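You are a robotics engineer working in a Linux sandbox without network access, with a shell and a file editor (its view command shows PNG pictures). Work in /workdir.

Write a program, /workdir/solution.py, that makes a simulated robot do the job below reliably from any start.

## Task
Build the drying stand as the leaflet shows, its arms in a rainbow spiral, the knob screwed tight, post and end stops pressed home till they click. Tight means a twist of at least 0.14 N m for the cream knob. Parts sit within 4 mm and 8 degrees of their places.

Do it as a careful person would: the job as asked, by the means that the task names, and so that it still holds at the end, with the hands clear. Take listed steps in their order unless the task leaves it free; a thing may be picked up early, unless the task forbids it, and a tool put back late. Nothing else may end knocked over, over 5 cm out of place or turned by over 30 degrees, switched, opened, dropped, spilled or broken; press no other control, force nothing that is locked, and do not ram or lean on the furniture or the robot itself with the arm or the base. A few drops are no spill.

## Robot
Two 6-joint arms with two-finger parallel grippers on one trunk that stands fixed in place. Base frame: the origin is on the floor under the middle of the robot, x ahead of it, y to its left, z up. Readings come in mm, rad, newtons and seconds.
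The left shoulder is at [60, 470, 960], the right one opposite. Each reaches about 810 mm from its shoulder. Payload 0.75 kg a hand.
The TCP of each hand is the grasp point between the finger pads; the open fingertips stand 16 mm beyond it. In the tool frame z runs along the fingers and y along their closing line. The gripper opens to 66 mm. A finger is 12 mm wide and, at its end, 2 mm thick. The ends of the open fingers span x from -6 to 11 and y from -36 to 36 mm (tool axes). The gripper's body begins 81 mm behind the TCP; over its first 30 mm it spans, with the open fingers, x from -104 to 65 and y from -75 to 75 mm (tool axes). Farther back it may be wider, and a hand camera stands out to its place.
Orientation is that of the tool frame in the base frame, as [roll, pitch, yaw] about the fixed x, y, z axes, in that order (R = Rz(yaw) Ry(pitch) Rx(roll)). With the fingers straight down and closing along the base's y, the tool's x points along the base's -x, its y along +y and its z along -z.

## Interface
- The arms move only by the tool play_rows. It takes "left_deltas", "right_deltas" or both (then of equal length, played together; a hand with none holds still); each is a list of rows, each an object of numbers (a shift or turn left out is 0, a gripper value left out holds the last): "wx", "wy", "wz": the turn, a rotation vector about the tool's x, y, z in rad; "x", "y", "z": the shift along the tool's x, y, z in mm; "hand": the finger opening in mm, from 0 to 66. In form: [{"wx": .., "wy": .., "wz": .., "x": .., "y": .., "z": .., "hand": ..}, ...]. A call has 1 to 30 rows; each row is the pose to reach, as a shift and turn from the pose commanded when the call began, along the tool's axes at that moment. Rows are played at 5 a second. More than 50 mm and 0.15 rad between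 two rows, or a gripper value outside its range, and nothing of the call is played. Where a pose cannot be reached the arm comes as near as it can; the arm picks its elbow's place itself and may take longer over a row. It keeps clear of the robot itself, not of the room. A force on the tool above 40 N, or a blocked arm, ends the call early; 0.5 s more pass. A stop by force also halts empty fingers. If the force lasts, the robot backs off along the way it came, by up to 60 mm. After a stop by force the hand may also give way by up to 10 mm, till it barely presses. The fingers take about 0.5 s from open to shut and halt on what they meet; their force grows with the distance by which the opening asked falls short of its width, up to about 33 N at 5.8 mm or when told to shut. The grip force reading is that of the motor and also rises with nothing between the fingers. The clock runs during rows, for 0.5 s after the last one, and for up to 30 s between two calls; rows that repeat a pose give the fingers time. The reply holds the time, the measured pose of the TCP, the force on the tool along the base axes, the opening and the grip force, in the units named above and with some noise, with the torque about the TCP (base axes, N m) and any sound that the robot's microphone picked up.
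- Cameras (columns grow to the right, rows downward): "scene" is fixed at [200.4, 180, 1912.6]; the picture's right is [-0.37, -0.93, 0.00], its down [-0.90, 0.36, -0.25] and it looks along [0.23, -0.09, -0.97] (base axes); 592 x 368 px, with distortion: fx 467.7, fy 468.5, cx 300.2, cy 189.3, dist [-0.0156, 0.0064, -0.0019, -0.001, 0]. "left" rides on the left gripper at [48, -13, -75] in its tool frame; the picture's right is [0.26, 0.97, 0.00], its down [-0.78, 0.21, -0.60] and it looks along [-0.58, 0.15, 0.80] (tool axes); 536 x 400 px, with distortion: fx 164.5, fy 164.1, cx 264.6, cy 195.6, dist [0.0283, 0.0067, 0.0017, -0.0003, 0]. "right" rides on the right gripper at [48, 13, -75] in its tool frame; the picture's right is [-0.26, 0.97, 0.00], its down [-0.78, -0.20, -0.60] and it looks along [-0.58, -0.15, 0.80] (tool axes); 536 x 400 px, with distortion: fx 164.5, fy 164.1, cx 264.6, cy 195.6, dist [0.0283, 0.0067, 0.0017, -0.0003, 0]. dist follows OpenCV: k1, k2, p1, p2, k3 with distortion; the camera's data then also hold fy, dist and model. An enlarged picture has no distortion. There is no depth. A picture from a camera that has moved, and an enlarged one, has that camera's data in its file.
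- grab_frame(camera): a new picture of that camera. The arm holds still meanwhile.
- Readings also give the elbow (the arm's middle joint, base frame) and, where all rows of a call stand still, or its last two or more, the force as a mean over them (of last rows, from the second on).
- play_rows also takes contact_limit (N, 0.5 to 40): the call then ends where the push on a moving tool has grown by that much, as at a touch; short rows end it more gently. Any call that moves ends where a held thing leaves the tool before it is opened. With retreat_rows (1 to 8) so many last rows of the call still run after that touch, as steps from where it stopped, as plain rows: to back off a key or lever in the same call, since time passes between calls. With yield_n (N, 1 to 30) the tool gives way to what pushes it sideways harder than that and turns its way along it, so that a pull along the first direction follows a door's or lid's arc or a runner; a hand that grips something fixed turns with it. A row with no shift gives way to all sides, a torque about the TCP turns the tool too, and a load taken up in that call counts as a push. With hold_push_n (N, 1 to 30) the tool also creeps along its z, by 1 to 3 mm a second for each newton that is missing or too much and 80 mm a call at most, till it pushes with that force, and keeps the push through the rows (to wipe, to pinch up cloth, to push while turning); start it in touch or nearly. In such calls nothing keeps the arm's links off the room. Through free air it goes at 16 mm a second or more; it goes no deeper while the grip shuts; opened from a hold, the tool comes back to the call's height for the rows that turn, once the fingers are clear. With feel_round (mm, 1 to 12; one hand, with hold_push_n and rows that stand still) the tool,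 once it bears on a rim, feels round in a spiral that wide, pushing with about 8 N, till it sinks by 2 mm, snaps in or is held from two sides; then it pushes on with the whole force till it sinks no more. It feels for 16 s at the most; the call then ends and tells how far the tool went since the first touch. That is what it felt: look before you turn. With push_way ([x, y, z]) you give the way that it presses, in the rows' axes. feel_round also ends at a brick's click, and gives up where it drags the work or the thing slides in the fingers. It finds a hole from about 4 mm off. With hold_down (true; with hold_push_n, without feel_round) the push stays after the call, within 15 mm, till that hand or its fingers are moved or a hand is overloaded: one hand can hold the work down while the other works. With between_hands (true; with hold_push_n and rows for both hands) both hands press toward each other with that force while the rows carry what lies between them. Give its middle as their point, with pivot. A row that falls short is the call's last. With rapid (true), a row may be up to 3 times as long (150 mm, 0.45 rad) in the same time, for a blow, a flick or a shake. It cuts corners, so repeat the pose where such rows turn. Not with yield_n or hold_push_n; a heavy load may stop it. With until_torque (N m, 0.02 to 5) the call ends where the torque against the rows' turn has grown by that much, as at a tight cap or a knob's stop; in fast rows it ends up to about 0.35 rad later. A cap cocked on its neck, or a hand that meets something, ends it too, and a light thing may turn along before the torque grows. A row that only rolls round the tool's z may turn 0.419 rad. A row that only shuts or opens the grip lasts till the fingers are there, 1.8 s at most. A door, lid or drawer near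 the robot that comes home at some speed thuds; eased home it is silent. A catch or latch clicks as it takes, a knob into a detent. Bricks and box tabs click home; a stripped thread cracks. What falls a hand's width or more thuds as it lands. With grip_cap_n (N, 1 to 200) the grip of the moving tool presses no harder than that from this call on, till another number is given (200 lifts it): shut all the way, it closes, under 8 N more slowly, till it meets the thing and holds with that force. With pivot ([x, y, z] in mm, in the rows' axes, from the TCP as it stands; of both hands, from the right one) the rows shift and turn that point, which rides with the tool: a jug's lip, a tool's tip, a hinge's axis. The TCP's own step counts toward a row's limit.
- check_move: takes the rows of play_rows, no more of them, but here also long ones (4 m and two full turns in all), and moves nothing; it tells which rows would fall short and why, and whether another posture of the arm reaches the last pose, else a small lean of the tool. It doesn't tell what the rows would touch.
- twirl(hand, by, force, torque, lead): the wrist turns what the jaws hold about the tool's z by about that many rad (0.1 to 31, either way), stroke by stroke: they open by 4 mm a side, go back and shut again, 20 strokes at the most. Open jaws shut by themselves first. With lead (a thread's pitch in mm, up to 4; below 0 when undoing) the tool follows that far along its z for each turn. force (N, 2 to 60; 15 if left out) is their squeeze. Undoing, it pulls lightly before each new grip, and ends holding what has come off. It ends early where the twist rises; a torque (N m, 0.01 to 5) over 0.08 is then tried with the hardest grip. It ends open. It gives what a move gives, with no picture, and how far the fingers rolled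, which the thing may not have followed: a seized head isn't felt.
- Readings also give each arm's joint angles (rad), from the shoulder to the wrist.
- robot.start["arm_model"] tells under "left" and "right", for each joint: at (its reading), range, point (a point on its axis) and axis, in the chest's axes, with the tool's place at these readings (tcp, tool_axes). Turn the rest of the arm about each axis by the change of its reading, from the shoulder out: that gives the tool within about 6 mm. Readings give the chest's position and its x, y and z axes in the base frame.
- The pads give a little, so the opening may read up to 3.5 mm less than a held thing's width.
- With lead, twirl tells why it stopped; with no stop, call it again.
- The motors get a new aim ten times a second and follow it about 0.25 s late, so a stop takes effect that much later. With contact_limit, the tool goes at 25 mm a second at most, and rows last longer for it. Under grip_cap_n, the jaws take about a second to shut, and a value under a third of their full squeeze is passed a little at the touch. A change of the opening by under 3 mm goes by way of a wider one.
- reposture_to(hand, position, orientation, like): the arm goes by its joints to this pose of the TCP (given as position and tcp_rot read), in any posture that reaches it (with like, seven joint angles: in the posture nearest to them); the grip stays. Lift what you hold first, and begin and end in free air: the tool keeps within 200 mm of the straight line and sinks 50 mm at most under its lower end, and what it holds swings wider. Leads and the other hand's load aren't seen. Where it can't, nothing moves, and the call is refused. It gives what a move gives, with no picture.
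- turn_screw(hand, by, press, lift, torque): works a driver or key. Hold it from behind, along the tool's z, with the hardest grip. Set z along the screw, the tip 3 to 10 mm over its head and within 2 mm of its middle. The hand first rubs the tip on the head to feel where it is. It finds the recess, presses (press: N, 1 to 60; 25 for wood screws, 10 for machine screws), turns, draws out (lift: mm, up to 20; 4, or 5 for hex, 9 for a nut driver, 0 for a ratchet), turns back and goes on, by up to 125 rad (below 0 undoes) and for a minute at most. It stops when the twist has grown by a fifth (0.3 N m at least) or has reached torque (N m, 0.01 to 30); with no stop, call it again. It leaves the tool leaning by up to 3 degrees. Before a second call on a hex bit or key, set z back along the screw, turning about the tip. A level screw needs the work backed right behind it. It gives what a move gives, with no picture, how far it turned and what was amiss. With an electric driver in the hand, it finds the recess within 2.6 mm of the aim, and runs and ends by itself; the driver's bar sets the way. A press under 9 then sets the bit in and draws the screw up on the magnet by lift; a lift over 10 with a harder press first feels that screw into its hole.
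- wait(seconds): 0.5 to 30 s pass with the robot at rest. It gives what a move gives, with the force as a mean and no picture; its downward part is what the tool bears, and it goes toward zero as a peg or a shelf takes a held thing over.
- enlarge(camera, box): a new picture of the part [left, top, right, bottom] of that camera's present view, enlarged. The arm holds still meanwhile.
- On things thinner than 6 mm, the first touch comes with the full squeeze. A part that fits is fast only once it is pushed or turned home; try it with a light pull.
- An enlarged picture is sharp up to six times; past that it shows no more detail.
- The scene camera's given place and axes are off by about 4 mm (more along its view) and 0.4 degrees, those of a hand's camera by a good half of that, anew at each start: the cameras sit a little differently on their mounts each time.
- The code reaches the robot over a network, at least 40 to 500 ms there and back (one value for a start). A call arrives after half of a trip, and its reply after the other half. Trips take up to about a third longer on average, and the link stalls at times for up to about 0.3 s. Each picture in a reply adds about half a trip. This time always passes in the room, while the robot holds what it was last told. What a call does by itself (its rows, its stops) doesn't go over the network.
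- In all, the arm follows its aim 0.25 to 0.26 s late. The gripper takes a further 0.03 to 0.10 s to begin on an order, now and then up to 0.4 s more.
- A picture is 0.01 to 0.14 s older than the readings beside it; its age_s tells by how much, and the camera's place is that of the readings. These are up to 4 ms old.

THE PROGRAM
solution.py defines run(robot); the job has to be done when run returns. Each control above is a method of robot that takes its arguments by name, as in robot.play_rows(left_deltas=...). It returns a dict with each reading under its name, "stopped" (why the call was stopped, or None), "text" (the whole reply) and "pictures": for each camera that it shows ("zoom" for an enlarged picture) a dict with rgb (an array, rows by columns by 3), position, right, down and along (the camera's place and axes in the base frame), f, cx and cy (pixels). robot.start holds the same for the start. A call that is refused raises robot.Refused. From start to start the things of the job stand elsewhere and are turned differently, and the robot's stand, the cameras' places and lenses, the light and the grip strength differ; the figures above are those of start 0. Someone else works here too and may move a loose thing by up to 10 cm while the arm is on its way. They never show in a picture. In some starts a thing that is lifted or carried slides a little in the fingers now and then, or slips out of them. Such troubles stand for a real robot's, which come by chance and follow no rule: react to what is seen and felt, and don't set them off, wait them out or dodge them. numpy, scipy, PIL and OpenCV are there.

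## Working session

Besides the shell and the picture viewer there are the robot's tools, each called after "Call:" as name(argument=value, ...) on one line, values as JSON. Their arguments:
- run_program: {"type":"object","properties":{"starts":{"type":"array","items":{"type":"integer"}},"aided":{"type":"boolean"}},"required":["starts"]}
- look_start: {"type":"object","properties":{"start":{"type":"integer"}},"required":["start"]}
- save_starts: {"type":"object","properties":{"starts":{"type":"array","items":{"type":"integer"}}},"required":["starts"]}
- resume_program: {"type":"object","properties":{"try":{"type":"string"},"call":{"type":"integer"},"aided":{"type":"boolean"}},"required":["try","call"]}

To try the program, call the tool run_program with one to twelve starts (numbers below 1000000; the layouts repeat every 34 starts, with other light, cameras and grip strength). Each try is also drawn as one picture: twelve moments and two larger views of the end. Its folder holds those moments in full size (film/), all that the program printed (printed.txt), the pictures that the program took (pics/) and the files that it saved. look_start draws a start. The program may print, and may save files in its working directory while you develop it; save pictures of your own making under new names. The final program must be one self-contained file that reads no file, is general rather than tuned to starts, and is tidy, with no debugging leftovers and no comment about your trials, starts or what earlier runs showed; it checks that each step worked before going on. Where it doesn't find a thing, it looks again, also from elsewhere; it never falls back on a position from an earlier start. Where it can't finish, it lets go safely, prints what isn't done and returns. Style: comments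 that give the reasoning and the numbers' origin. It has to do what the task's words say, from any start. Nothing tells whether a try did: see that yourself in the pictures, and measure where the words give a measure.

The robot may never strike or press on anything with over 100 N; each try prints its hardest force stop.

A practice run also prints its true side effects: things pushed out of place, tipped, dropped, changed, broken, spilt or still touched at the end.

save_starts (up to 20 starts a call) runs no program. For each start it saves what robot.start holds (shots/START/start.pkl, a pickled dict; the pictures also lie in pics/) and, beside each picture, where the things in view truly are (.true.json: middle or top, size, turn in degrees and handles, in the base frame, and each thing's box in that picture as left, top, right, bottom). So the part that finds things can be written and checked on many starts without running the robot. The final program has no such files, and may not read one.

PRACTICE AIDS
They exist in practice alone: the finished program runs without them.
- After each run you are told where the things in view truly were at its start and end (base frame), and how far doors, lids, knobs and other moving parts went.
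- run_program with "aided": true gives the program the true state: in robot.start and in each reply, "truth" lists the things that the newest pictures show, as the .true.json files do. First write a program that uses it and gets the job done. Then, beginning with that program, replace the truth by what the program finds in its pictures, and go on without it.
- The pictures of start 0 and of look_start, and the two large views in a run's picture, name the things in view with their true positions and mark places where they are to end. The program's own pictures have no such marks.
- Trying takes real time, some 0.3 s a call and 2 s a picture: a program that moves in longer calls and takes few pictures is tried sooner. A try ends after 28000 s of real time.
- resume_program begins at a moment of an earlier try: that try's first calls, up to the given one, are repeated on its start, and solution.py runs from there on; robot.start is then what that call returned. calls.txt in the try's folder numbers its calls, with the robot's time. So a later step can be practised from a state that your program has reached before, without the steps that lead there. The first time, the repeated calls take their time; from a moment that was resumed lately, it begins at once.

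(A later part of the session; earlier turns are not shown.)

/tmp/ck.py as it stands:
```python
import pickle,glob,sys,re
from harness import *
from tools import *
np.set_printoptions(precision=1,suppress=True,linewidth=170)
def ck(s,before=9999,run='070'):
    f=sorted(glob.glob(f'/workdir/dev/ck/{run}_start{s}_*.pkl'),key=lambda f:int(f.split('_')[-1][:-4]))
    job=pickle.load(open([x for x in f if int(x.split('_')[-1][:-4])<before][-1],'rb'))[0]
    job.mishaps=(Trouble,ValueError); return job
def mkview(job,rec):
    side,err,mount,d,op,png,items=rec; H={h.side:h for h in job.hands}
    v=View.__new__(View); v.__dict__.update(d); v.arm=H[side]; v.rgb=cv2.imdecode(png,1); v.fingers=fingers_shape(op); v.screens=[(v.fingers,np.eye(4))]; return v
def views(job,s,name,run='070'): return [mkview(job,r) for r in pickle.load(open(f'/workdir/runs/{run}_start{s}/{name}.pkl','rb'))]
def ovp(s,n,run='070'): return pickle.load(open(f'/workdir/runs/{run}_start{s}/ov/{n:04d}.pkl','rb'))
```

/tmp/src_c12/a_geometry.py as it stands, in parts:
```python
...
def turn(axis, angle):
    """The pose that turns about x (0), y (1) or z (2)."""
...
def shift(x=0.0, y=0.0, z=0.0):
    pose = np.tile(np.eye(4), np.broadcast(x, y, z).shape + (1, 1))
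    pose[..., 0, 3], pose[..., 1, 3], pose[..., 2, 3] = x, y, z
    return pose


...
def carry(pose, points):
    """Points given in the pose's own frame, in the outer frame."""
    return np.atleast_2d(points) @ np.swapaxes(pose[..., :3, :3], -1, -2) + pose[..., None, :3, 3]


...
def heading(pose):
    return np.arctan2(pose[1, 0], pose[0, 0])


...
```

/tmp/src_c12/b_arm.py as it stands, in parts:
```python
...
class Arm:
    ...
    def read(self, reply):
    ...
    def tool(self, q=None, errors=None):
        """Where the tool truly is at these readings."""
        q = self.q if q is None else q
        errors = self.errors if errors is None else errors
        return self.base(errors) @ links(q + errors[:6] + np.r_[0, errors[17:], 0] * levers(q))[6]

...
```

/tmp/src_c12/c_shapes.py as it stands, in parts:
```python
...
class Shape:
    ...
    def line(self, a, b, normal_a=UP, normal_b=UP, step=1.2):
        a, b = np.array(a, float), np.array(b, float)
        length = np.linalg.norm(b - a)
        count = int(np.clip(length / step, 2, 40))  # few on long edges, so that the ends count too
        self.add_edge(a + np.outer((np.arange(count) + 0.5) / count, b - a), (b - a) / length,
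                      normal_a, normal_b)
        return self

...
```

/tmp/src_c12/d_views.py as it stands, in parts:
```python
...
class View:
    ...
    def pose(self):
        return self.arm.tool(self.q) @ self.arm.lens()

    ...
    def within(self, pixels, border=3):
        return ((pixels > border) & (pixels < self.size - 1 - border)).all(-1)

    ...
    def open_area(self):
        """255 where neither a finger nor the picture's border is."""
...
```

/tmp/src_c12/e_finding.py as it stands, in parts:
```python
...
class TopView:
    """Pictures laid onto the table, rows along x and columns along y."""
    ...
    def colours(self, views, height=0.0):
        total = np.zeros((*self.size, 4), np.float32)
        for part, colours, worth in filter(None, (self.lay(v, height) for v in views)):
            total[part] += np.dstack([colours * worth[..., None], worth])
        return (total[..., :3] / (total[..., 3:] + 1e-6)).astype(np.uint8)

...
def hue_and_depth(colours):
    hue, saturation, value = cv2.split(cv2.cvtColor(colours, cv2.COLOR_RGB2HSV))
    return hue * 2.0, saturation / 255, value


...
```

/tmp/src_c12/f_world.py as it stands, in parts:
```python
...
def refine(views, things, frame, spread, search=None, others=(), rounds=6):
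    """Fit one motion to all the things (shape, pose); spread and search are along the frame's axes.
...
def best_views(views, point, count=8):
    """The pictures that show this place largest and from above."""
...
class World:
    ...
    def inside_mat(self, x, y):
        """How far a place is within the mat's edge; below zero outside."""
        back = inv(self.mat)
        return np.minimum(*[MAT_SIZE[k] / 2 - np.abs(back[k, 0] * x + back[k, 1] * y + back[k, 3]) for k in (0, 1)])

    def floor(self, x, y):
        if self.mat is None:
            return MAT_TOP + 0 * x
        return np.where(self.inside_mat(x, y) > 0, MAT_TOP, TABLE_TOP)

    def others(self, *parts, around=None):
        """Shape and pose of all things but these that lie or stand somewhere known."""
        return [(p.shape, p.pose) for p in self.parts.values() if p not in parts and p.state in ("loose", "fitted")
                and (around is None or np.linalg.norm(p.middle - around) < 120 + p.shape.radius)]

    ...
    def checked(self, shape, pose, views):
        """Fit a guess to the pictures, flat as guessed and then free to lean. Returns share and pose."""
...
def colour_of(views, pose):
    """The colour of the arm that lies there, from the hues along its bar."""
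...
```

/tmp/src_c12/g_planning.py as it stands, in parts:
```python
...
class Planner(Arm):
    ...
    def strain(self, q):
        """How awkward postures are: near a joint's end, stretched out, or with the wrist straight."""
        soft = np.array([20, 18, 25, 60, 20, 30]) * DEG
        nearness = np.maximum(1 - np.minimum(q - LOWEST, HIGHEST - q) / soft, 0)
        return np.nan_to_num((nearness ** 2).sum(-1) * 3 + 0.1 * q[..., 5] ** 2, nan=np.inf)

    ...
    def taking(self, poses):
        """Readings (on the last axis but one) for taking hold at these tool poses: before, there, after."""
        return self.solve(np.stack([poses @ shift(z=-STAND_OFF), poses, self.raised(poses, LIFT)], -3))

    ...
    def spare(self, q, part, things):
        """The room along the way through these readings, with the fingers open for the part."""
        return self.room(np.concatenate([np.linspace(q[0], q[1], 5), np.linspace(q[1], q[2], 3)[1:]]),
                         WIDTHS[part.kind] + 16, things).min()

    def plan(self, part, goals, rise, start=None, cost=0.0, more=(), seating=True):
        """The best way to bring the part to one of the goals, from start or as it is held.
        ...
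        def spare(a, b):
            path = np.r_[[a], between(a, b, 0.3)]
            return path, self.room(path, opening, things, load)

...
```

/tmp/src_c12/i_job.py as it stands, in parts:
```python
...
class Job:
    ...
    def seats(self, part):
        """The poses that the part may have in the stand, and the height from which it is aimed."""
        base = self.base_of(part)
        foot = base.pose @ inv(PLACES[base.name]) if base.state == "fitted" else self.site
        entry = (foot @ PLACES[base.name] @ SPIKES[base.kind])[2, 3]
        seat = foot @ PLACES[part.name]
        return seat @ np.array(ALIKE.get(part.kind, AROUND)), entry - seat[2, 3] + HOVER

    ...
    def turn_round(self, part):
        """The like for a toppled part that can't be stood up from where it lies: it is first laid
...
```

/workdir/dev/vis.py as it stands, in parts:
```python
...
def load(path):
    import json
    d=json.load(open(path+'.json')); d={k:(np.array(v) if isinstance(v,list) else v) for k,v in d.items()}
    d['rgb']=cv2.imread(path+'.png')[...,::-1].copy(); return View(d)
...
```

View /tmp/a.png

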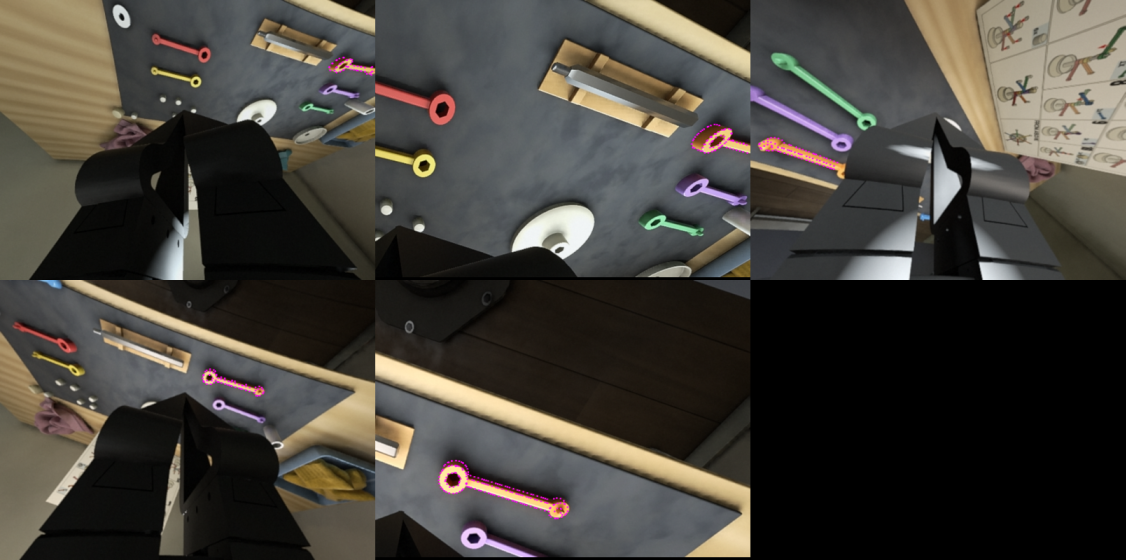

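```bash
cd /workdir/dev; export PYTHONPATH=$PYTHONPATH:/workdir/src:/workdir/dev; cat > /tmp/t.py <<'EOF'
import sys; sys.path.insert(0,'/tmp')
from ck import *
job=ck(24,1000); P=job.parts; h=job.right; W=job.world
h.load=None; P[STOPS[0]].pose=job.seats(P[STOPS[0]])[0][0]; P[STOPS[0]].state='fitted'
p=P[STOPS[1]]; goals,rise=job.seats(p); plan=h.plan(p,goals,rise)
print('mat',W.mat[:3,3],heading(W.mat)/DEG,'stop',p.pose[:3,3],'cost',plan[0]); T=p.pose@plan[1]; print(T); 
k=np.abs(SEATING['stop'][0]-plan[1]).sum((1,2)).argmin(); print(k,k%9*5)
rec=ovp(24,1030); v=mkview(job,rec); T=h.tool(v.q); S=rec[6][0][1]; print('stop in tool',(inv(T)@S)[:3],'axis at 11',carry(inv(T)@S,[0,0,11]), 'tips z',carry(T,[[-6,0,16],[6,0,16],[11,0,16]]),S[:3,3])
print('floor at fingers',[W.floor(*carry(T,[0,y,16])[0,:2]) for y in(-19,19)],[W.inside_mat(*carry(T,[x,y,16])[0,:2]) for y in(-19,-10,10,19) for x in(-6,11)])
job=ck(24,1060); h=job.right; h.load=None; P=job.parts; W=job.world; p=P[STOPS[1]]; print(p.pose)
holds,dis=GRASPS['stop']; t=h.taking(p.pose@holds); c=h.strain(t).max(-1); ok=np.nonzero(np.isfinite(c))[0]
sp=np.array([h.spare(t[k],p,W.others(p)) for k in ok]); print(len(ok),(sp>-1).sum(),np.sort(sp)[::-1][:10])
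print('gaps',W.scenery.gaps,'in mat frame',carry(inv(W.mat),p.middle))
for k in ok[np.argsort(-sp)[:12]]: print(k//25%3,(list(SMALL_TILTS)+list(LEVEL_TILTS))[k%25],round(c[k],1),(p.pose@holds[k])[:3,2])
print(job.turn_round(p))
EOF
python3 /tmp/t.py; sed -n 125,142p ../src/c_shapes.py
```

```text
mat [457. -19. 736.] -0.5527662890246723 stop [ 623.2 -455.6  730. ] cost 2.175028394482002
[[  -0.6    0.7    0.4  620. ]
 [   0.6    0.7   -0.4 -452.3]
 [  -0.6    0.    -0.8  749.7]
 [   0.     0.     0.     1. ]]
196 35
stop in tool [[-0.6  0.5 -0.6  8.8]
 [ 0.6  0.8 -0.  -1.3]
 [ 0.4 -0.4 -0.8 19.2]] axis at 11 [[ 2.7 -1.3 10.1]] tips z [[ 632.1 -461.8  741. ]
 [ 625.2 -454.7  734.2]
 [ 622.4 -451.8  731.4]] [ 623.9 -455.3  730. ]
floor at fingers [array(730.), array(730.)] [np.float64(-29.46221967843576), np.float64(-19.532385779812728), np.float64(-23.159288328853847), np.float64(-13.229454430230817), np.float64(-9.152774218671766), np.float64(0.7770596799511509), np.float64(-12.962769662988421), np.float64(-3.0976303865481896)]
[[   0.    -0.9    0.4  703.4]
 [   0.     0.4    0.9 -572.3]
 [  -1.    -0.     0.   739.6]
 [   0.     0.     0.     1. ]]
39 0 [ -3.7  -3.7  -4.5  -4.5  -6.1  -8.   -8.   -8.1 -10.2 -13.5]
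gaps [array([254.9, 236.2,  44.3]), array([ 255.3, -541.2,   23.6])] in mat frame [[ 255.3 -541.2    3.6]]
2 -90 1.0 [ 0.5 -0.2 -0.9]
2 90 0.7 [ 0.5 -0.2 -0.9]
1 -90 1.1 [ 0.5 -0.2 -0.9]
1 90 0.7 [ 0.5 -0.2 -0.9]
2 -70 3.1 [ 0.3 -0.5 -0.8]
0 -90 1.2 [ 0.5 -0.2 -0.9]
0 90 0.8 [ 0.5 -0.2 -0.9]
1 -70 3.4 [ 0.3 -0.5 -0.8]
0 -70 3.4 [ 0.3 -0.5 -0.8]
2 70 2.5 [ 0.3 -0.5 -0.8]
1 70 2.8 [ 0.3 -0.5 -0.8]
0 70 2.8 [ 0.3 -0.5 -0.8]
None


# A finger from its tip up, 1 mm larger than it is: the tool's z, its x from and to, its thickness.
FINGER = np.array([(17.5, -7.5, 8.5, 3.2), (-30, -22, 16.5, 22.5), (-38, -25, 18, 24), (-41, -26, 24.5, 25),
                   (-49, -28, 28, 25.5), (-57, -24, 25, 25.5), (-76, -19, 22, 25.5)])


def finger_points(sections, opening):
    """Points round these sections of a finger. Its pad slopes by 4 degrees: shut, only the tips touch."""
    return np.array([(x, opening / 2 + y, z) for z, back, front, thick in sections
                     for x in (back, 0, front) for y in (0.06 * (16 - z) - 0.3, thick)])


def fingers_shape(opening):
    shape = Shape()
    for corners in (finger_points(FINGER[:3], opening), finger_points(FINGER[2:], opening)):
        shape.solid(corners, 0).solid(corners * [1, -1, 1], 0)
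    return shape
```

```bash
cd /workdir/dev; export PYTHONPATH=$PYTHONPATH:/workdir/src:/workdir/dev; cat > /tmp/t2.py <<'EOF'
import sys; sys.path.insert(0,'/tmp')
from ck import *
ims=[]
for s in (21,24,26):
    job=ck(s,140 if s==26 else 100); V=views(job,s,'survey_65')
    top=TopView(np.array([[100.,-950],[950,800]]),lambda x,y:730+0*x); im=np.ascontiguousarray(top.colours(V)[:,:,::-1])
    M=job.world.mat
    for x in (-250,-200,200,300,400):
        a,b=[((carry(M,[x,y,0])[0,:2]-top.corner)/CELL)[::-1].astype(int) for y in(-900,800)]; cv2.line(im,tuple(a.tolist()),tuple(b.tolist()),(0,0,255),1)
    for y in (-800,-750,-700,700):
        a,b=[((carry(M,[x,y,0])[0,:2]-top.corner)/CELL)[::-1].astype(int) for x in(-300,500)]; cv2.line(im,tuple(a.tolist()),tuple(b.tolist()),(0,0,255),1)
    ims.append(im); print(M[:2,3])
cv2.imwrite('/tmp/b.png',cv2.resize(np.vstack(ims),None,fx=.7,fy=.7))
for run in ('068','070'):
  for f in sorted(glob.glob(f'/workdir/runs/{run}_start*/survey_65.pkl')):
    s=int(f.split('/')[-2].split('start')[1])
    job=pickle.load(open(sorted(glob.glob(f'/workdir/dev/ck/{run}_start{s}_*.pkl'),key=lambda f:int(f.split('_')[-1][:-4]))[0],'rb'))[0]
    V=views(job,s,'survey_65',run); out=[]
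    for n in HUES:
        pose=job.parts[n].pose
        if pose is None: pose=shift(340.5,258.8,736)@turn(2,94*DEG)
        points = carry(pose, [(x, 0, 8) for x in range(20, 105, 5)]); colours=[]
        for view in best_views(V, carry(pose, SHAPES["arm"].middle)[0]):
            pixels = view.pixels(carry(inv(view.pose()), points))
            columns, rows = pixels[view.within(pixels)].round().astype(int).T
            colours.append(view.rgb[rows, columns][view.open_area[rows, columns] > 0])
        hue, sat, val = hue_and_depth(np.concatenate(colours)[None])
        m=lambda w:round(np.angle(np.sum(w * np.exp(1j * hue * DEG)), deg=True))
        out.append(f'{m(sat)}/{m(sat*np.where(val<245,1,.02))}'+(f'({np.mean(val>=245):.1f})' if n in('orange','yellow') else ''))
    print(s,*out)
EOF
python3 /tmp/t2.py
```

```text
[401.8 -55.8]
[457. -19.]
[401.8 140.4]
12 4/4 28/28(0.0) 51/51(0.1) 125/125 -151/-151 -87/-87
13 2/2 31/31(0.7) 50/50(0.0) 128/128 -149/-149 -80/-80
15 -2/-2 31/31(0.0) 55/55(0.0) 145/145 -148/-148 -100/-100
16 5/5 33/32(0.3) 54/53(0.7) 120/121 -154/-154 -81/-81
17 4/4 33/34(0.3) 49/49(0.0) 131/131 -151/-151 -90/-90
18 4/4 33/28(0.7) 49/48(0.2) 108/108 -152/-152 -57/-57
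19 2/1 30/30(0.2) 49/48(0.4) 130/130 -150/-150 -92/-91
8 2/2 33/32(0.9) 50/50(0.0) 135/135 -150/-150 -88/-89
9 0/0 28/28(0.0) 53/51(0.9) 131/131 -149/-149 -89/-89
20 4/4 34/34(0.0) 49/49(0.4) 123/123 -151/-151 -81/-81
21 5/5 30/30(0.2) 50/50(0.2) 119/119 -152/-152 -75/-75
22 3/3 22/22(0.0) 52/52(0.2) 135/135 -152/-152 -87/-89
23 5/5 35/35(1.0) 51/50(0.1) 117/119 -152/-152 -73/-73
24 2/2 30/31(0.1) 50/50(0.0) 131/131 -148/-148 -89/-89
25 4/4 29/29(0.0) 48/48(0.0) 130/130 -150/-150 -88/-88
26 3/3 34/34(0.0) 49/48(0.4) 124/122 -152/-152 -77/-75
27 3/3 30/30(0.1) 51/51(0.1) 130/130 -150/-150 -90/-90
28 3/3 34/34(0.7) 47/47(0.0) 133/133 -151/-151 -92/-92
29 1/1 33/32(0.6) 52/52(0.0) 140/140 -150/-150 -96/-96
30 4/4 32/32(0.4) 49/49(0.1) 128/128 -152/-152 -86/-86
31 4/4 28/28(0.0) 48/47(0.2) 122/123 -151/-151 -76/-77
```

View /tmp/b.png

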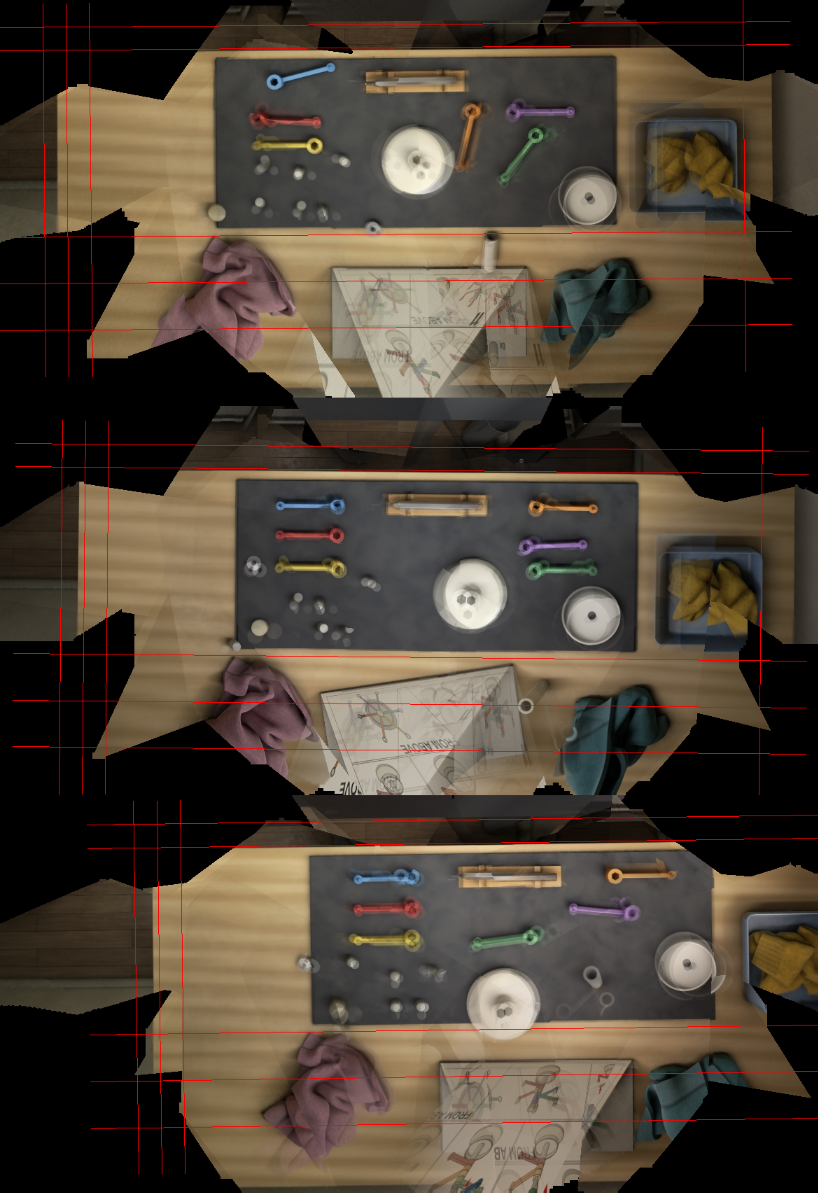

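```bash
cd /workdir/dev; export PYTHONPATH=$PYTHONPATH:/workdir/src:/workdir/dev; cat > /tmp/t2.py <<'EOF'
import sys; sys.path.insert(0,'/tmp')
from ck import *
job=ck(22,200); P=job.parts; V=views(job,22,'survey_65')
for pose in (job.world.checked(SHAPES['arm'],shift(340.5,258.8,736)@turn(2,94*DEG),V)[1],P['yellow'].pose,P['red'].pose):
    print(colour_of(V,pose))
    points = carry(pose, [(x, 0, 8) for x in range(20, 105, 5)])
    for view in best_views(V, carry(pose, SHAPES["arm"].middle)[0]):
        pixels = view.pixels(carry(inv(view.pose()), points))
        columns, rows = pixels[view.within(pixels)].round().astype(int).T
        c=view.rgb[rows, columns][view.open_area[rows, columns] > 0]
        print(view.arm.side,len(c),np.median(c,0),np.median(hue_and_depth(c[None])[0]))
EOF
python3 /tmp/t2.py; grep "found\|fetch" ../runs/070_start22/log.txt | tail -22 | cut -c1-100
```

```text
yellow
right 17 [231. 196. 116.] 42.0
right 10 [241. 206. 123.] 42.0
left 14 [255.  210.  131.5] 38.0
left 17 [249. 207. 135.] 38.0
left 17 [255. 222. 139.] 42.0
yellow
right 17 [225. 210. 115.] 52.0
left 17 [236. 212.  88.] 50.0
right 17 [208. 192.  94.] 52.0
right 10 [228. 212. 102.] 52.0
right 17 [254. 237. 126.] 52.0
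right 8 [233.5 217.  114. ] 52.0
right 17 [209. 194.  92.] 52.0
right 10 [230.5 213.5 101. ] 52.0
red
left 17 [211.  81.  74.] 4.0
right 17 [203.  97.  92.] 4.0
right 14 [212.5 100.5  95. ] 2.0
right 9 [200. 103.  96.] 4.0
right 8 [218.  112.5 106. ] 4.0
right 17 [232. 112. 105.] 4.0
right 11 [213. 101.  95.] 4.0
right 11 [216. 104.  99.] 2.0
  65 found red arm's stop 0.79 [542.0 -154.1 734.8] 0.00
  65 found orange arm's stop 0.78 [631.6 -291.3 735.7] 0.03
  65 found yellow arm's stop 0.69 [542.5 -204.0 735.0] 0.01
  65 found green arm's stop 0.64 [600.4 -152.0 735.4] 0.04
  65 found blue arm's stop 0.63 [601.3 -103.5 734.6] 0.02
  65 found purple arm's stop 0.62 [562.3 -95.0 734.7] 0.01
 413 found orange 0.62 [340.8 259.1 752.9] 177.07
 428 found collar 0.66 [441.4 -299.2 736.7] 0.02
 522 fetch post 1.74 None
 553 fetch dish None ('left', np.float64(0.3))
 577 fetch dish 0.58 None
 610 fetch sleeve None ('left', np.float64(1.0))
 627 fetch sleeve 1.99 None
 660 fetch red 3.74 None
 701 fetch orange None None
 701 fetch orange None None
 701 fetch orange None None
 701 fetch orange None None
 701 fetch orange None None
 701 fetch orange None None
 701 fetch orange None None
 701 fetch orange None None
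```

```bash
cd /workdir/dev; export PYTHONPATH=$PYTHONPATH:/workdir/src:/workdir/dev; cat > /tmp/t.py <<'EOF'
import sys; sys.path.insert(0,'/tmp')
from ck import *
rows=[]
for s in map(int,sys.argv[1:]):
    L=open(f'/workdir/runs/070_start{s}/log.txt').read().splitlines()
    job=ck(s); h=job.right
    holds=[int(l.split()[0]) for l in L if re.match(r"\s*\d+\s+hold .*stop",l)]
    for l in L:
        if not re.match(r'\s*\d+\s+gap',l): continue
        n=int(l.split()[0]); rec=ovp(s,n); v=mkview(job,rec); pad=rec[6][0][1]
        hr=ovp(s,max(k for k in holds if k<n)); grip=inv(h.tool(hr[3]['q']))@hr[6][0][1]
        v.screens.append((SHAPES['stop'],grip)); held=h.tool(v.q)@grip
        top=(pad@shift(ARM_LENGTH,0,PAD_HEIGHT))[:3,3]; ray=top-v.pose()[:3,3]; d=np.linalg.norm(ray); ray/=d
        res=[]
        for a in (0,4,-4,8):
            st=shift(*ray*a)
            m,share,_=refine([v],[(SHAPES['peg'],st@pad)],shift(*top),[3,3,3,1e-3,1e-3,1e-3],[.5,.5,.5,0,0,0])
            res.append((round(share,2),(carry(m@st,top)[0]-held[:3,3])))
        b=max(res,key=lambda r:r[0])
        print(s,n,l.split()[2:],'elev',round(np.arcsin(-ray[2])/DEG),round(d),'free',b[0],b[1],'along',round(b[1][:2]@ray[:2]/np.hypot(*ray[:2]),1),[round(r[1][2],1) for r in res],flush=True)
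EOF
python3 /tmp/t.py 24 25 28 30 > /tmp/o1 & python3 /tmp/t.py 23 29 31 > /tmp/o2; wait; cat /tmp/o1 /tmp/o2 | sed 's/np.float64//g'
```

```text
24 1009 ['0.52', '-0.41'] elev 56 105 free 0.53 [-2.6  0.6  1. ] along -2.7 [(1.0), (1.5), (0.9), (-6.1)]
24 1070 ['0.56', '1.32'] elev 62 109 free 0.6 [-1.8  1.2  0.6] along -2.1 [(0.6), (0.6), (0.7), (0.6)]
24 1113 ['0.57', '0.79'] elev 63 109 free 0.65 [-0.1  0.4 -0.6] along -0.4 [(-0.6), (-0.7), (-0.3), (-3.5)]
24 1153 ['0.45', '2.85'] elev 51 109 free 0.47 [ 0.6  0.6 -3.2] along 0.1 [(-3.2), (-3.3), (-3.2), (-3.2)]
24 1388 ['0.52', '2.95'] elev 58 107 free 0.53 [-0.1  0.3 -3.2] along -0.2 [(-3.5), (-3.2), (2.5), (-5.3)]
25 762 ['0.43', '1.91'] elev 61 102 free 0.52 [-1.7  1.4  4.2] along -2.2 [(3.0), (4.2), (4.2), (-0.6)]
25 803 ['0.39', '3.38'] elev 58 105 free 0.45 [-2.4  0.8  2.5] along -2.5 [(2.1), (-8.9), (2.5), (-5.2)]
25 857 ['0.61', '-1.94'] elev 62 102 free 0.64 [-1.3  0.4  2.2] along -1.3 [(2.2), (2.2), (2.3), (0.7)]
25 895 ['0.71', '2.04'] elev 59 105 free 0.72 [-1.   0.6 -1.6] along -1.1 [(-1.6), (-1.6), (-1.5), (-1.6)]
25 939 ['0.76', '-0.22'] elev 49 101 free 0.79 [-1.3  1.6  0.2] along -2.0 [(0.1), (0.1), (0.2), (0.1)]
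25 982 ['0.52', '7.02'] elev 58 112 free 0.53 [ 2.2 -1.9 -9.5] along 2.8 [(-4.2), (-9.5), (-3.9), (-10.3)]
25 1001 ['0.54', '5.46'] elev 57 111 free 0.56 [ 1.7 -1.3 -7.1] along 2.1 [(-7.1), (-7.9), (-5.8), (-7.8)]
28 742 ['0.45', '0.74'] elev 54 105 free 0.54 [-2.3 -0.4  1.2] along -2.3 [(1.2), (1.3), (1.2), (-4.0)]
28 787 ['0.72', '2.92'] elev 47 106 free 0.73 [-1.3  0.6 -3. ] along -1.3 [(-3.0), (-2.9), (-2.9), (-3.1)]
28 830 ['0.54', '4.08'] elev 62 111 free 0.67 [-2.1  1.4  1.3] along -2.5 [(1.2), (1.2), (1.3), (-3.9)]
28 871 ['0.47', '6.68'] elev 53 111 free 0.48 [ 1.1  0.4 -7.1] along 0.6 [(-7.1), (-10.1), (-5.8), (-7.3)]
28 928 ['0.43', '-0.42'] elev 60 107 free 0.46 [-3.3  2.8  5.7] along -4.3 [(0.7), (-3.9), (5.7), (-2.4)]
28 984 ['0.44', '3.38'] elev 56 109 free 0.45 [-0.2  0.5 -3.3] along -0.4 [(-3.3), (-3.1), (-1.3), (-3.3)]
30 793 ['0.56', '2.86'] elev 35 98 free 0.57 [-1.4  2.  -2.7] along -2.4 [(-2.7), (-2.7), (-2.7), (-2.8)]
30 842 ['0.57', '1.99'] elev 52 102 free 0.59 [-1.7 -0.6 -1.5] along -1.7 [(-1.8), (-1.8), (-1.5), (-1.9)]
30 882 ['0.57', '3.33'] elev 39 98 free 0.59 [-1.1 -0.7 -3.3] along -1.2 [(-3.3), (-3.4), (-3.3), (-3.4)]
30 927 ['0.43', '2.76'] elev 48 102 free 0.43 [-0.5 -0.1 -2.9] along -0.4 [(-2.8), (-2.9), (-3.0), (-3.0)]
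30 971 ['0.45', '3.47'] elev 34 97 free 0.43 [-0.4  0.1 -4.9] along -0.3 [(-4.8), (-4.9), (-4.6), (-4.9)]
30 1025 ['0.35', '3.86'] elev 44 101 free 0.37 [-1.7  0.8 -3.6] along -1.8 [(-3.6), (-3.7), (-3.6), (-3.7)]
23 795 ['0.50', '0.74'] elev 55 104 free 0.51 [-2.1 -0.  -0.6] along -2.1 [(-0.7), (-0.6), (-0.6), (-0.6)]
23 835 ['0.51', '4.09'] elev 48 106 free 0.6 [-2.2  1.2 -2.1] along -2.4 [(-2.1), (-2.0), (-2.8), (-3.8)]
23 875 ['0.55', '1.57'] elev 39 101 free 0.61 [-2.8 -1.5 -1.1] along -3.2 [(-1.1), (-1.1), (-1.0), (-1.2)]
23 913 ['0.62', '2.88'] elev 52 106 free 0.62 [-0.6  1.  -3.1] along -0.8 [(-3.1), (-3.1), (-3.0), (-3.2)]
23 951 ['0.40', '5.54'] elev 35 106 free 0.43 [ 0.1 -0.  -5.6] along 0.1 [(-5.6), (-5.6), (-5.6), (-8.0)]
23 992 ['0.45', '4.03'] elev 43 107 free 0.44 [-1.   0.8 -3.9] along -1.2 [(-4.1), (-4.5), (-3.9), (-7.0)]
29 879 ['0.46', '3.21'] elev 46 107 free 0.61 [-2.6  1.7 -0.6] along -3.1 [(-0.8), (-3.2), (-0.6), (-4.7)]
29 922 ['0.56', '0.87'] elev 50 106 free 0.58 [-1.8  0.1 -0.8] along -1.8 [(-0.7), (-0.7), (-0.7), (-0.8)]
29 967 ['0.71', '1.64'] elev 42 107 free 0.72 [-1.8  0.7 -1.9] along -1.9 [(-1.9), (-1.9), (-1.8), (-1.9)]
29 1013 ['0.67', '1.07'] elev 37 105 free 0.68 [-0.7  1.4 -0.6] along -1.5 [(-0.6), (-0.7), (-0.6), (-0.7)]
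29 1055 ['0.37', '4.75'] elev 34 106 free 0.35 [ 0.2 -0.7 -6.5] along 0.7 [(-6.4), (-6.5), (-6.5), (-6.5)]
29 1101 ['0.42', '3.32'] elev 38 106 free 0.42 [-2.6  0.2 -3.4] along -2.5 [(-3.4), (-3.3), (-3.4), (-3.4)]
31 808 ['0.47', '4.15'] elev 56 107 free 0.5 [-1.9  1.3 -0.4] along -2.3 [(-0.3), (-0.4), (-0.3), (-3.8)]
31 857 ['0.42', '-0.01'] elev 60 104 free 0.44 [-2.2  0.1  0.1] along -2.2 [(0.1), (-3.3), (0.2), (-7.9)]
31 896 ['0.66', '-0.42'] elev 51 104 free 0.65 [-2.1  1.1  1.1] along -2.3 [(1.1), (1.1), (1.1), (1.0)]
31 935 ['0.68', '1.47'] elev 61 106 free 0.66 [-0.6  0.1 -0.9] along -0.6 [(-0.9), (4.0), (-1.0), (-3.7)]
31 976 ['0.66', '3.12'] elev 45 109 free 0.65 [ 0.7 -0.3 -3.1] along 0.8 [(-3.1), (-3.2), (-3.0), (-3.1)]
31 1021 ['0.34', '3.49'] elev 49 106 free 0.36 [-0.3  0.4 -4.5] along -0.5 [(-4.5), (-7.8), (-3.0), (-10.8)]
```

```bash
cd /workdir; wc -l src/*; cat src/f_world.py
```

```text
      0 src/__pycache__
     80 src/a_geometry.py
    189 src/b_arm.py
    208 src/c_shapes.py
    161 src/d_views.py
     11 src/devlog.py
    158 src/e_finding.py
    221 src/f_world.py
    251 src/g_planning.py
    282 src/h_hand.py
      7 src/head.txt
    305 src/i_job.py
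    484 src/j_stand.py
   2357 total
from e_finding import *

# ------------------------------------------------------ what lies where
FLAT, FLIPPED, LYING = np.eye(4), turn(0, np.pi), turn(1, np.pi / 2)
# The ways a thing may lie: its pose over the floor, the height of its clearest outline from
# above, and the headings to try (degrees: step and range). The first way is the usual one.
RESTS = {
    "foot": [(FLAT, 10, 1, 1)],
    "dish": [(FLAT, 20, 1, 1), (shift(z=18) @ FLIPPED, 14, 1, 1)],
    "arm": [(FLAT, 14, 3, 360), (shift(z=19) @ FLIPPED, 20, 3, 360), (shift(z=13) @ turn(0, np.pi / 2), 20, 3, 360)],
    "cradle": [(FLAT, 3, 1.5, 180)],
    "post": [(shift(z=7) @ LYING, 14, 2, 360)],
    "sleeve": [(FLAT, 60, 1, 1), (shift(z=13) @ LYING, 14, 6, 180)],
    "knob": [(FLAT, 20, 1, 1), (shift(z=16.5) @ LYING, 14, 10, 360)],
    "collar": [(FLAT, 10, 1, 1)],
    "stop": [(FLAT, 20, 1, 1), (shift(z=9.5) @ LYING, 10, 10, 360)],
}
IN_CRADLE = shift(-100.3, 0, 18.6) @ LYING
STOPS = [f"{colour} arm's stop" for colour in HUES]
SURE = 0.55  # share of a part's outline that must lie on edges for it to be found
SEEN = 0.4  # and for it to count as being where it was expected; anything else gives about 0.2


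class Part:
    def __init__(self, name, kind):
        self.name, self.kind = name, kind
        self.pose, self.state = None, "lost"  # or "loose", "held", "fitted"

    @property
    def shape(self):
        return SHAPES[self.kind]

    @property
    def middle(self):
        return carry(self.pose, self.shape.middle)[0]


def refine(views, things, frame, spread, search=None, others=(), rounds=6):
    """Fit one motion to all the things (shape, pose); spread and search are along the frame's axes.
    Returns the motion, and the share of the outlines on edges in all pictures and in the last."""
    cameras = inv(np.array([view.pose() for view in views]))[:, None]
    shapes, poses = zip(*things, *others)
    poses, moving = np.array(poses), np.arange(len(poses))[:, None, None] < len(things)
    back = np.linalg.inv(frame)  # in full, or rounding errors would grow from fit to fit

    def motion(x):
        return frame @ twist(x) @ back

    x, hits, counts = fit(views, shapes, lambda x: cameras @ np.where(moving, motion(x) @ poses, poses),
                          np.array(spread, float), search, rounds, wanted=len(things))
    return motion(x), hits.sum() / max(counts.sum(), 25), hits[-1].sum() / max(counts[-1].sum(), 25)


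def best_of(views, things, motions, frame, spread, search, others=()):
    """Refine the things' pose after each of these motions, till one fits well. Earlier ones are likelier."""
    best = FLAT, -1, -1
    for start in motions:
        motion, share, last = refine(views, [(shape, start @ pose) for shape, pose in things], start @ frame,
                                     spread, search, others)
        if share > best[1] + 0.06:
            best = motion @ start, share, last
        if best[1] > 0.6:
            break
    return best


def spiral(step, rings):
    """Level shifts on a grid, the smallest first."""
    steps = sorted(itertools.product(range(-rings, rings + 1), repeat=2), key=np.linalg.norm)
    return shift(*np.transpose(steps) * step)


def best_views(views, point, count=8):
    """The pictures that show this place largest and from above."""
    def worth(view):
        camera = view.pose()
        near = carry(inv(camera), point)[0]
        pixel = view.pixels(near)
        if near[2] < 20 or not view.within(pixel, 10) or not view.open_area[int(pixel[1]), int(pixel[0])]:
            return 0
        return view.focal[0] * (camera[2, 3] - point[2]) / np.dot(near, near)
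    return sorted([v for v in views if worth(v) > 0], key=worth)[-count:]


class World:
    """The mat and the parts, as last seen."""

    def __init__(self):
        kinds = {**{kind: kind for kind in RESTS if kind not in ("arm", "stop")},
                 **dict.fromkeys(HUES, "arm"), **dict.fromkeys(STOPS, "stop")}
        self.parts = {name: Part(name, kind) for name, kind in kinds.items()}
        self.mat, self.scenery = None, Scenery()

    def inside_mat(self, x, y):
        """How far a place is within the mat's edge; below zero outside."""
        back = inv(self.mat)
        return np.minimum(*[MAT_SIZE[k] / 2 - np.abs(back[k, 0] * x + back[k, 1] * y + back[k, 3]) for k in (0, 1)])

    def floor(self, x, y):
        if self.mat is None:
            return MAT_TOP + 0 * x
        return np.where(self.inside_mat(x, y) > 0, MAT_TOP, TABLE_TOP)

    def others(self, *parts, around=None):
        """Shape and pose of all things but these that lie or stand somewhere known."""
        return [(p.shape, p.pose) for p in self.parts.values() if p not in parts and p.state in ("loose", "fitted")
                and (around is None or np.linalg.norm(p.middle - around) < 120 + p.shape.radius)]

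    def taken(self, shape, pose):
        """Would a thing there share room with a part that is known already?"""
        inwards = shape.middle - shape.edges[::3, :3]
        points = carry(pose, shape.edges[::3, :3] + 5 * inwards / np.linalg.norm(inwards, axis=1)[:, None])
        return any(np.mean(other.distance(carry(inv(place), points)) < 0) > 0.15
                   for other, place in self.others(around=carry(pose, shape.middle)[0]))

    def guesses(self, kind, views, top, maps, ways):
        """Rough poses for a part of this kind, the likeliest first."""
        cradle = self.parts["cradle"]
        if kind == "post" and cradle.state == "loose":
            yield from (cradle.pose @ turn(2, way) @ IN_CRADLE for way in (0, np.pi))
        for rest, height, step, span in RESTS[kind][ways]:
            if height not in maps:
                maps[height] = top.edges(views, height)
            for score, pose in top.matches(maps[height], SHAPES[kind], rest, height, np.arange(0, span, step) * DEG):
                if score > 0.15:
                    yield shift(z=self.floor(*carry(pose, SHAPES[kind].middle)[0, :2])) @ pose

    def checked(self, shape, pose, views):
        """Fit a guess to the pictures, flat as guessed and then free to lean. Returns share and pose."""
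        middle = carry(pose, shape.middle)[0]
        near, others = best_views(views, middle), self.others(around=middle)
        if not near:
            return 0, pose
        best, tip = (0, pose), 4 / shape.radius
        # Before the mat is known the arms' errors are too, so that heights and tilts mean little.
        for leaning in (True,) if self.mat is None else (False, True):
            motion, share, _ = refine(near, [(shape, pose)], shift(*middle),
                                      [5, 5, 4, 2 * tip, 2 * tip, 0.1] if leaning else [5, 5, 1.5, 1e-3, 1e-3, 0.1],
                                      [2, 2, 2, tip, tip, 0.02] if leaning else [2, 2, 1, 0, 0, 0.02], others, 5)
            if self.mat is None or share > best[0] + 0.04 and abs(carry(motion, middle)[0, 2] - middle[2]) < 5 + 3 * leaning:
                best = share, motion @ pose
            if best[0] > 0.7 or self.mat is None or abs(self.inside_mat(*middle[:2])) > shape.radius + 3:
                break  # only across the mat's edge may a part lean
        near = best_views(views, carry(best[1], POST_LENGTH * UP)[0], 4)
        if shape is SHAPES["post"] and near:  # its two ends differ by the stud alone
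            stud = refine(near, [(SHAPES["stud"], best[1])], best[1] @ shift(z=POST_LENGTH), [1, 1, 1, 1e-3, 1e-3, 1e-3])[1]
            note("stud", best[0], stud)  # dev
            return best[0] + 0.3 * (stud - 0.5), best[1]
        return best

    def search(self, views, kinds=RESTS, region=WHOLE_TABLE, sure=SURE):
        """Look for the lost parts of these kinds: big ones first, and the usual way of lying first."""
        top, maps = TopView(region, self.floor), {}
        for ways, kind in itertools.product((slice(0, 1), slice(1, None)), kinds):
            shape, lost = SHAPES[kind], [p for p in self.parts.values() if p.kind == kind and p.state == "lost"]
            found = []
            for pose in self.guesses(kind, views, top, maps, ways) if lost else ():
                if not self.taken(shape, pose):
                    found.append(self.checked(shape, pose, views))
                good = sum(f[0] > sure for f in found) >= len(lost)
                if (len(found) >= 2 * len(lost) + (3 if good else 14)
                        or sum(f[0] > 0.7 for f in found) >= len(lost) + (kind == "post")):
                    break
            for share, pose in sorted(found, key=lambda f: -f[0]):
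                if share > sure and lost and not self.taken(shape, pose):
                    part = self.parts[colour_of(views, pose)] if kind == "arm" else lost[0]
                    if part in lost:
                        lost.remove(part)
                        self.found(part, pose)
                        note("found", part.name, share, pose[:3, 3], lean(pose) / DEG)  # dev
                elif share > 0.42: note("rejected", kind, share, pose[:3, 3])  # dev

    def found(self, part, pose):
        if part.kind == "sleeve" and lean(pose) > 45 * DEG and pose[0, 2] > 0:
            pose = pose @ shift(z=60) @ FLIPPED  # either end will do as its top; the nearer is easier
        part.pose, part.state = pose, "loose"
        if self.mat is not None:
            place = carry(inv(self.mat), part.middle)[0]
            self.scenery.gaps += [place + 20 * UP] * int(self.scenery.distance(place) < 30)

    def find_mat(self, views):
        top = TopView(WHOLE_TABLE)
        headings = np.arange(-12, 12.1, 0.5) * DEG
        mat = shift(z=MAT_TOP) @ top.matches(top.edges(views, 0), SHAPES["mat"], FLAT, 0, headings)[0][1]
        self.mat = refine(views, [(SHAPES["mat"], mat)], mat, [8, 8, 0.01, 1e-5, 1e-5, 0.02],
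                          [3, 3, 0, 0, 0, 0.005])[0] @ mat

    def calibrate(self, arms, views, slack):
        """Fit the arms' errors to the parts that lie flat, well within the mat or well off it."""
        flat = [p for p in self.parts.values() if p.state == "loose" and lean(p.pose) < 6 * DEG
                and np.ptp(self.floor(*carry(p.pose, p.shape.edges[:, :3])[:, :2].T)) == 0]
        if len(flat) < 4:
            raise Trouble("too few parts are in sight")
        poses = [shift(*p.pose[:2, 3], self.floor(*p.middle[:2])) @ turn(2, heading(p.pose)) for p in flat]
        for part, pose in zip(flat, align_finely(arms, views, [p.shape for p in flat], poses, slack)):
            part.pose = pose

    def take_stock(self, arms, views):
        """From the first pictures: the arms' errors, by the big parts, and then all that lies there."""
        align_roughly(arms, views)
        self.search(views, ["foot", "dish", "arm"], sure=0.3)
        self.calibrate(arms, views, 2.0)
        self.calibrate(arms, views, 0.7)
        self.find_mat(views)
        for part in self.parts.values():
            part.state = "lost"
        self.search(views)
        self.calibrate(arms, views, 0.4)


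def colour_of(views, pose):
    """The colour of the arm that lies there, from the hues along its bar."""
    points = carry(pose, [(x, 0, 8) for x in range(20, 105, 5)])
    colours = []
    for view in best_views(views, carry(pose, SHAPES["arm"].middle)[0]):
        pixels = view.pixels(carry(inv(view.pose()), points))
        columns, rows = pixels[view.within(pixels)].round().astype(int).T
        colours.append(view.rgb[rows, columns][view.open_area[rows, columns] > 0])
    hue, saturation, _ = hue_and_depth(np.concatenate(colours)[None])
    mean = np.angle(np.sum(saturation * np.exp(1j * hue * DEG)), deg=True)
    return min(HUES, key=lambda name: abs(wrap(mean - HUES[name], 360)))wc: src/__pycache__: Is a directory
```

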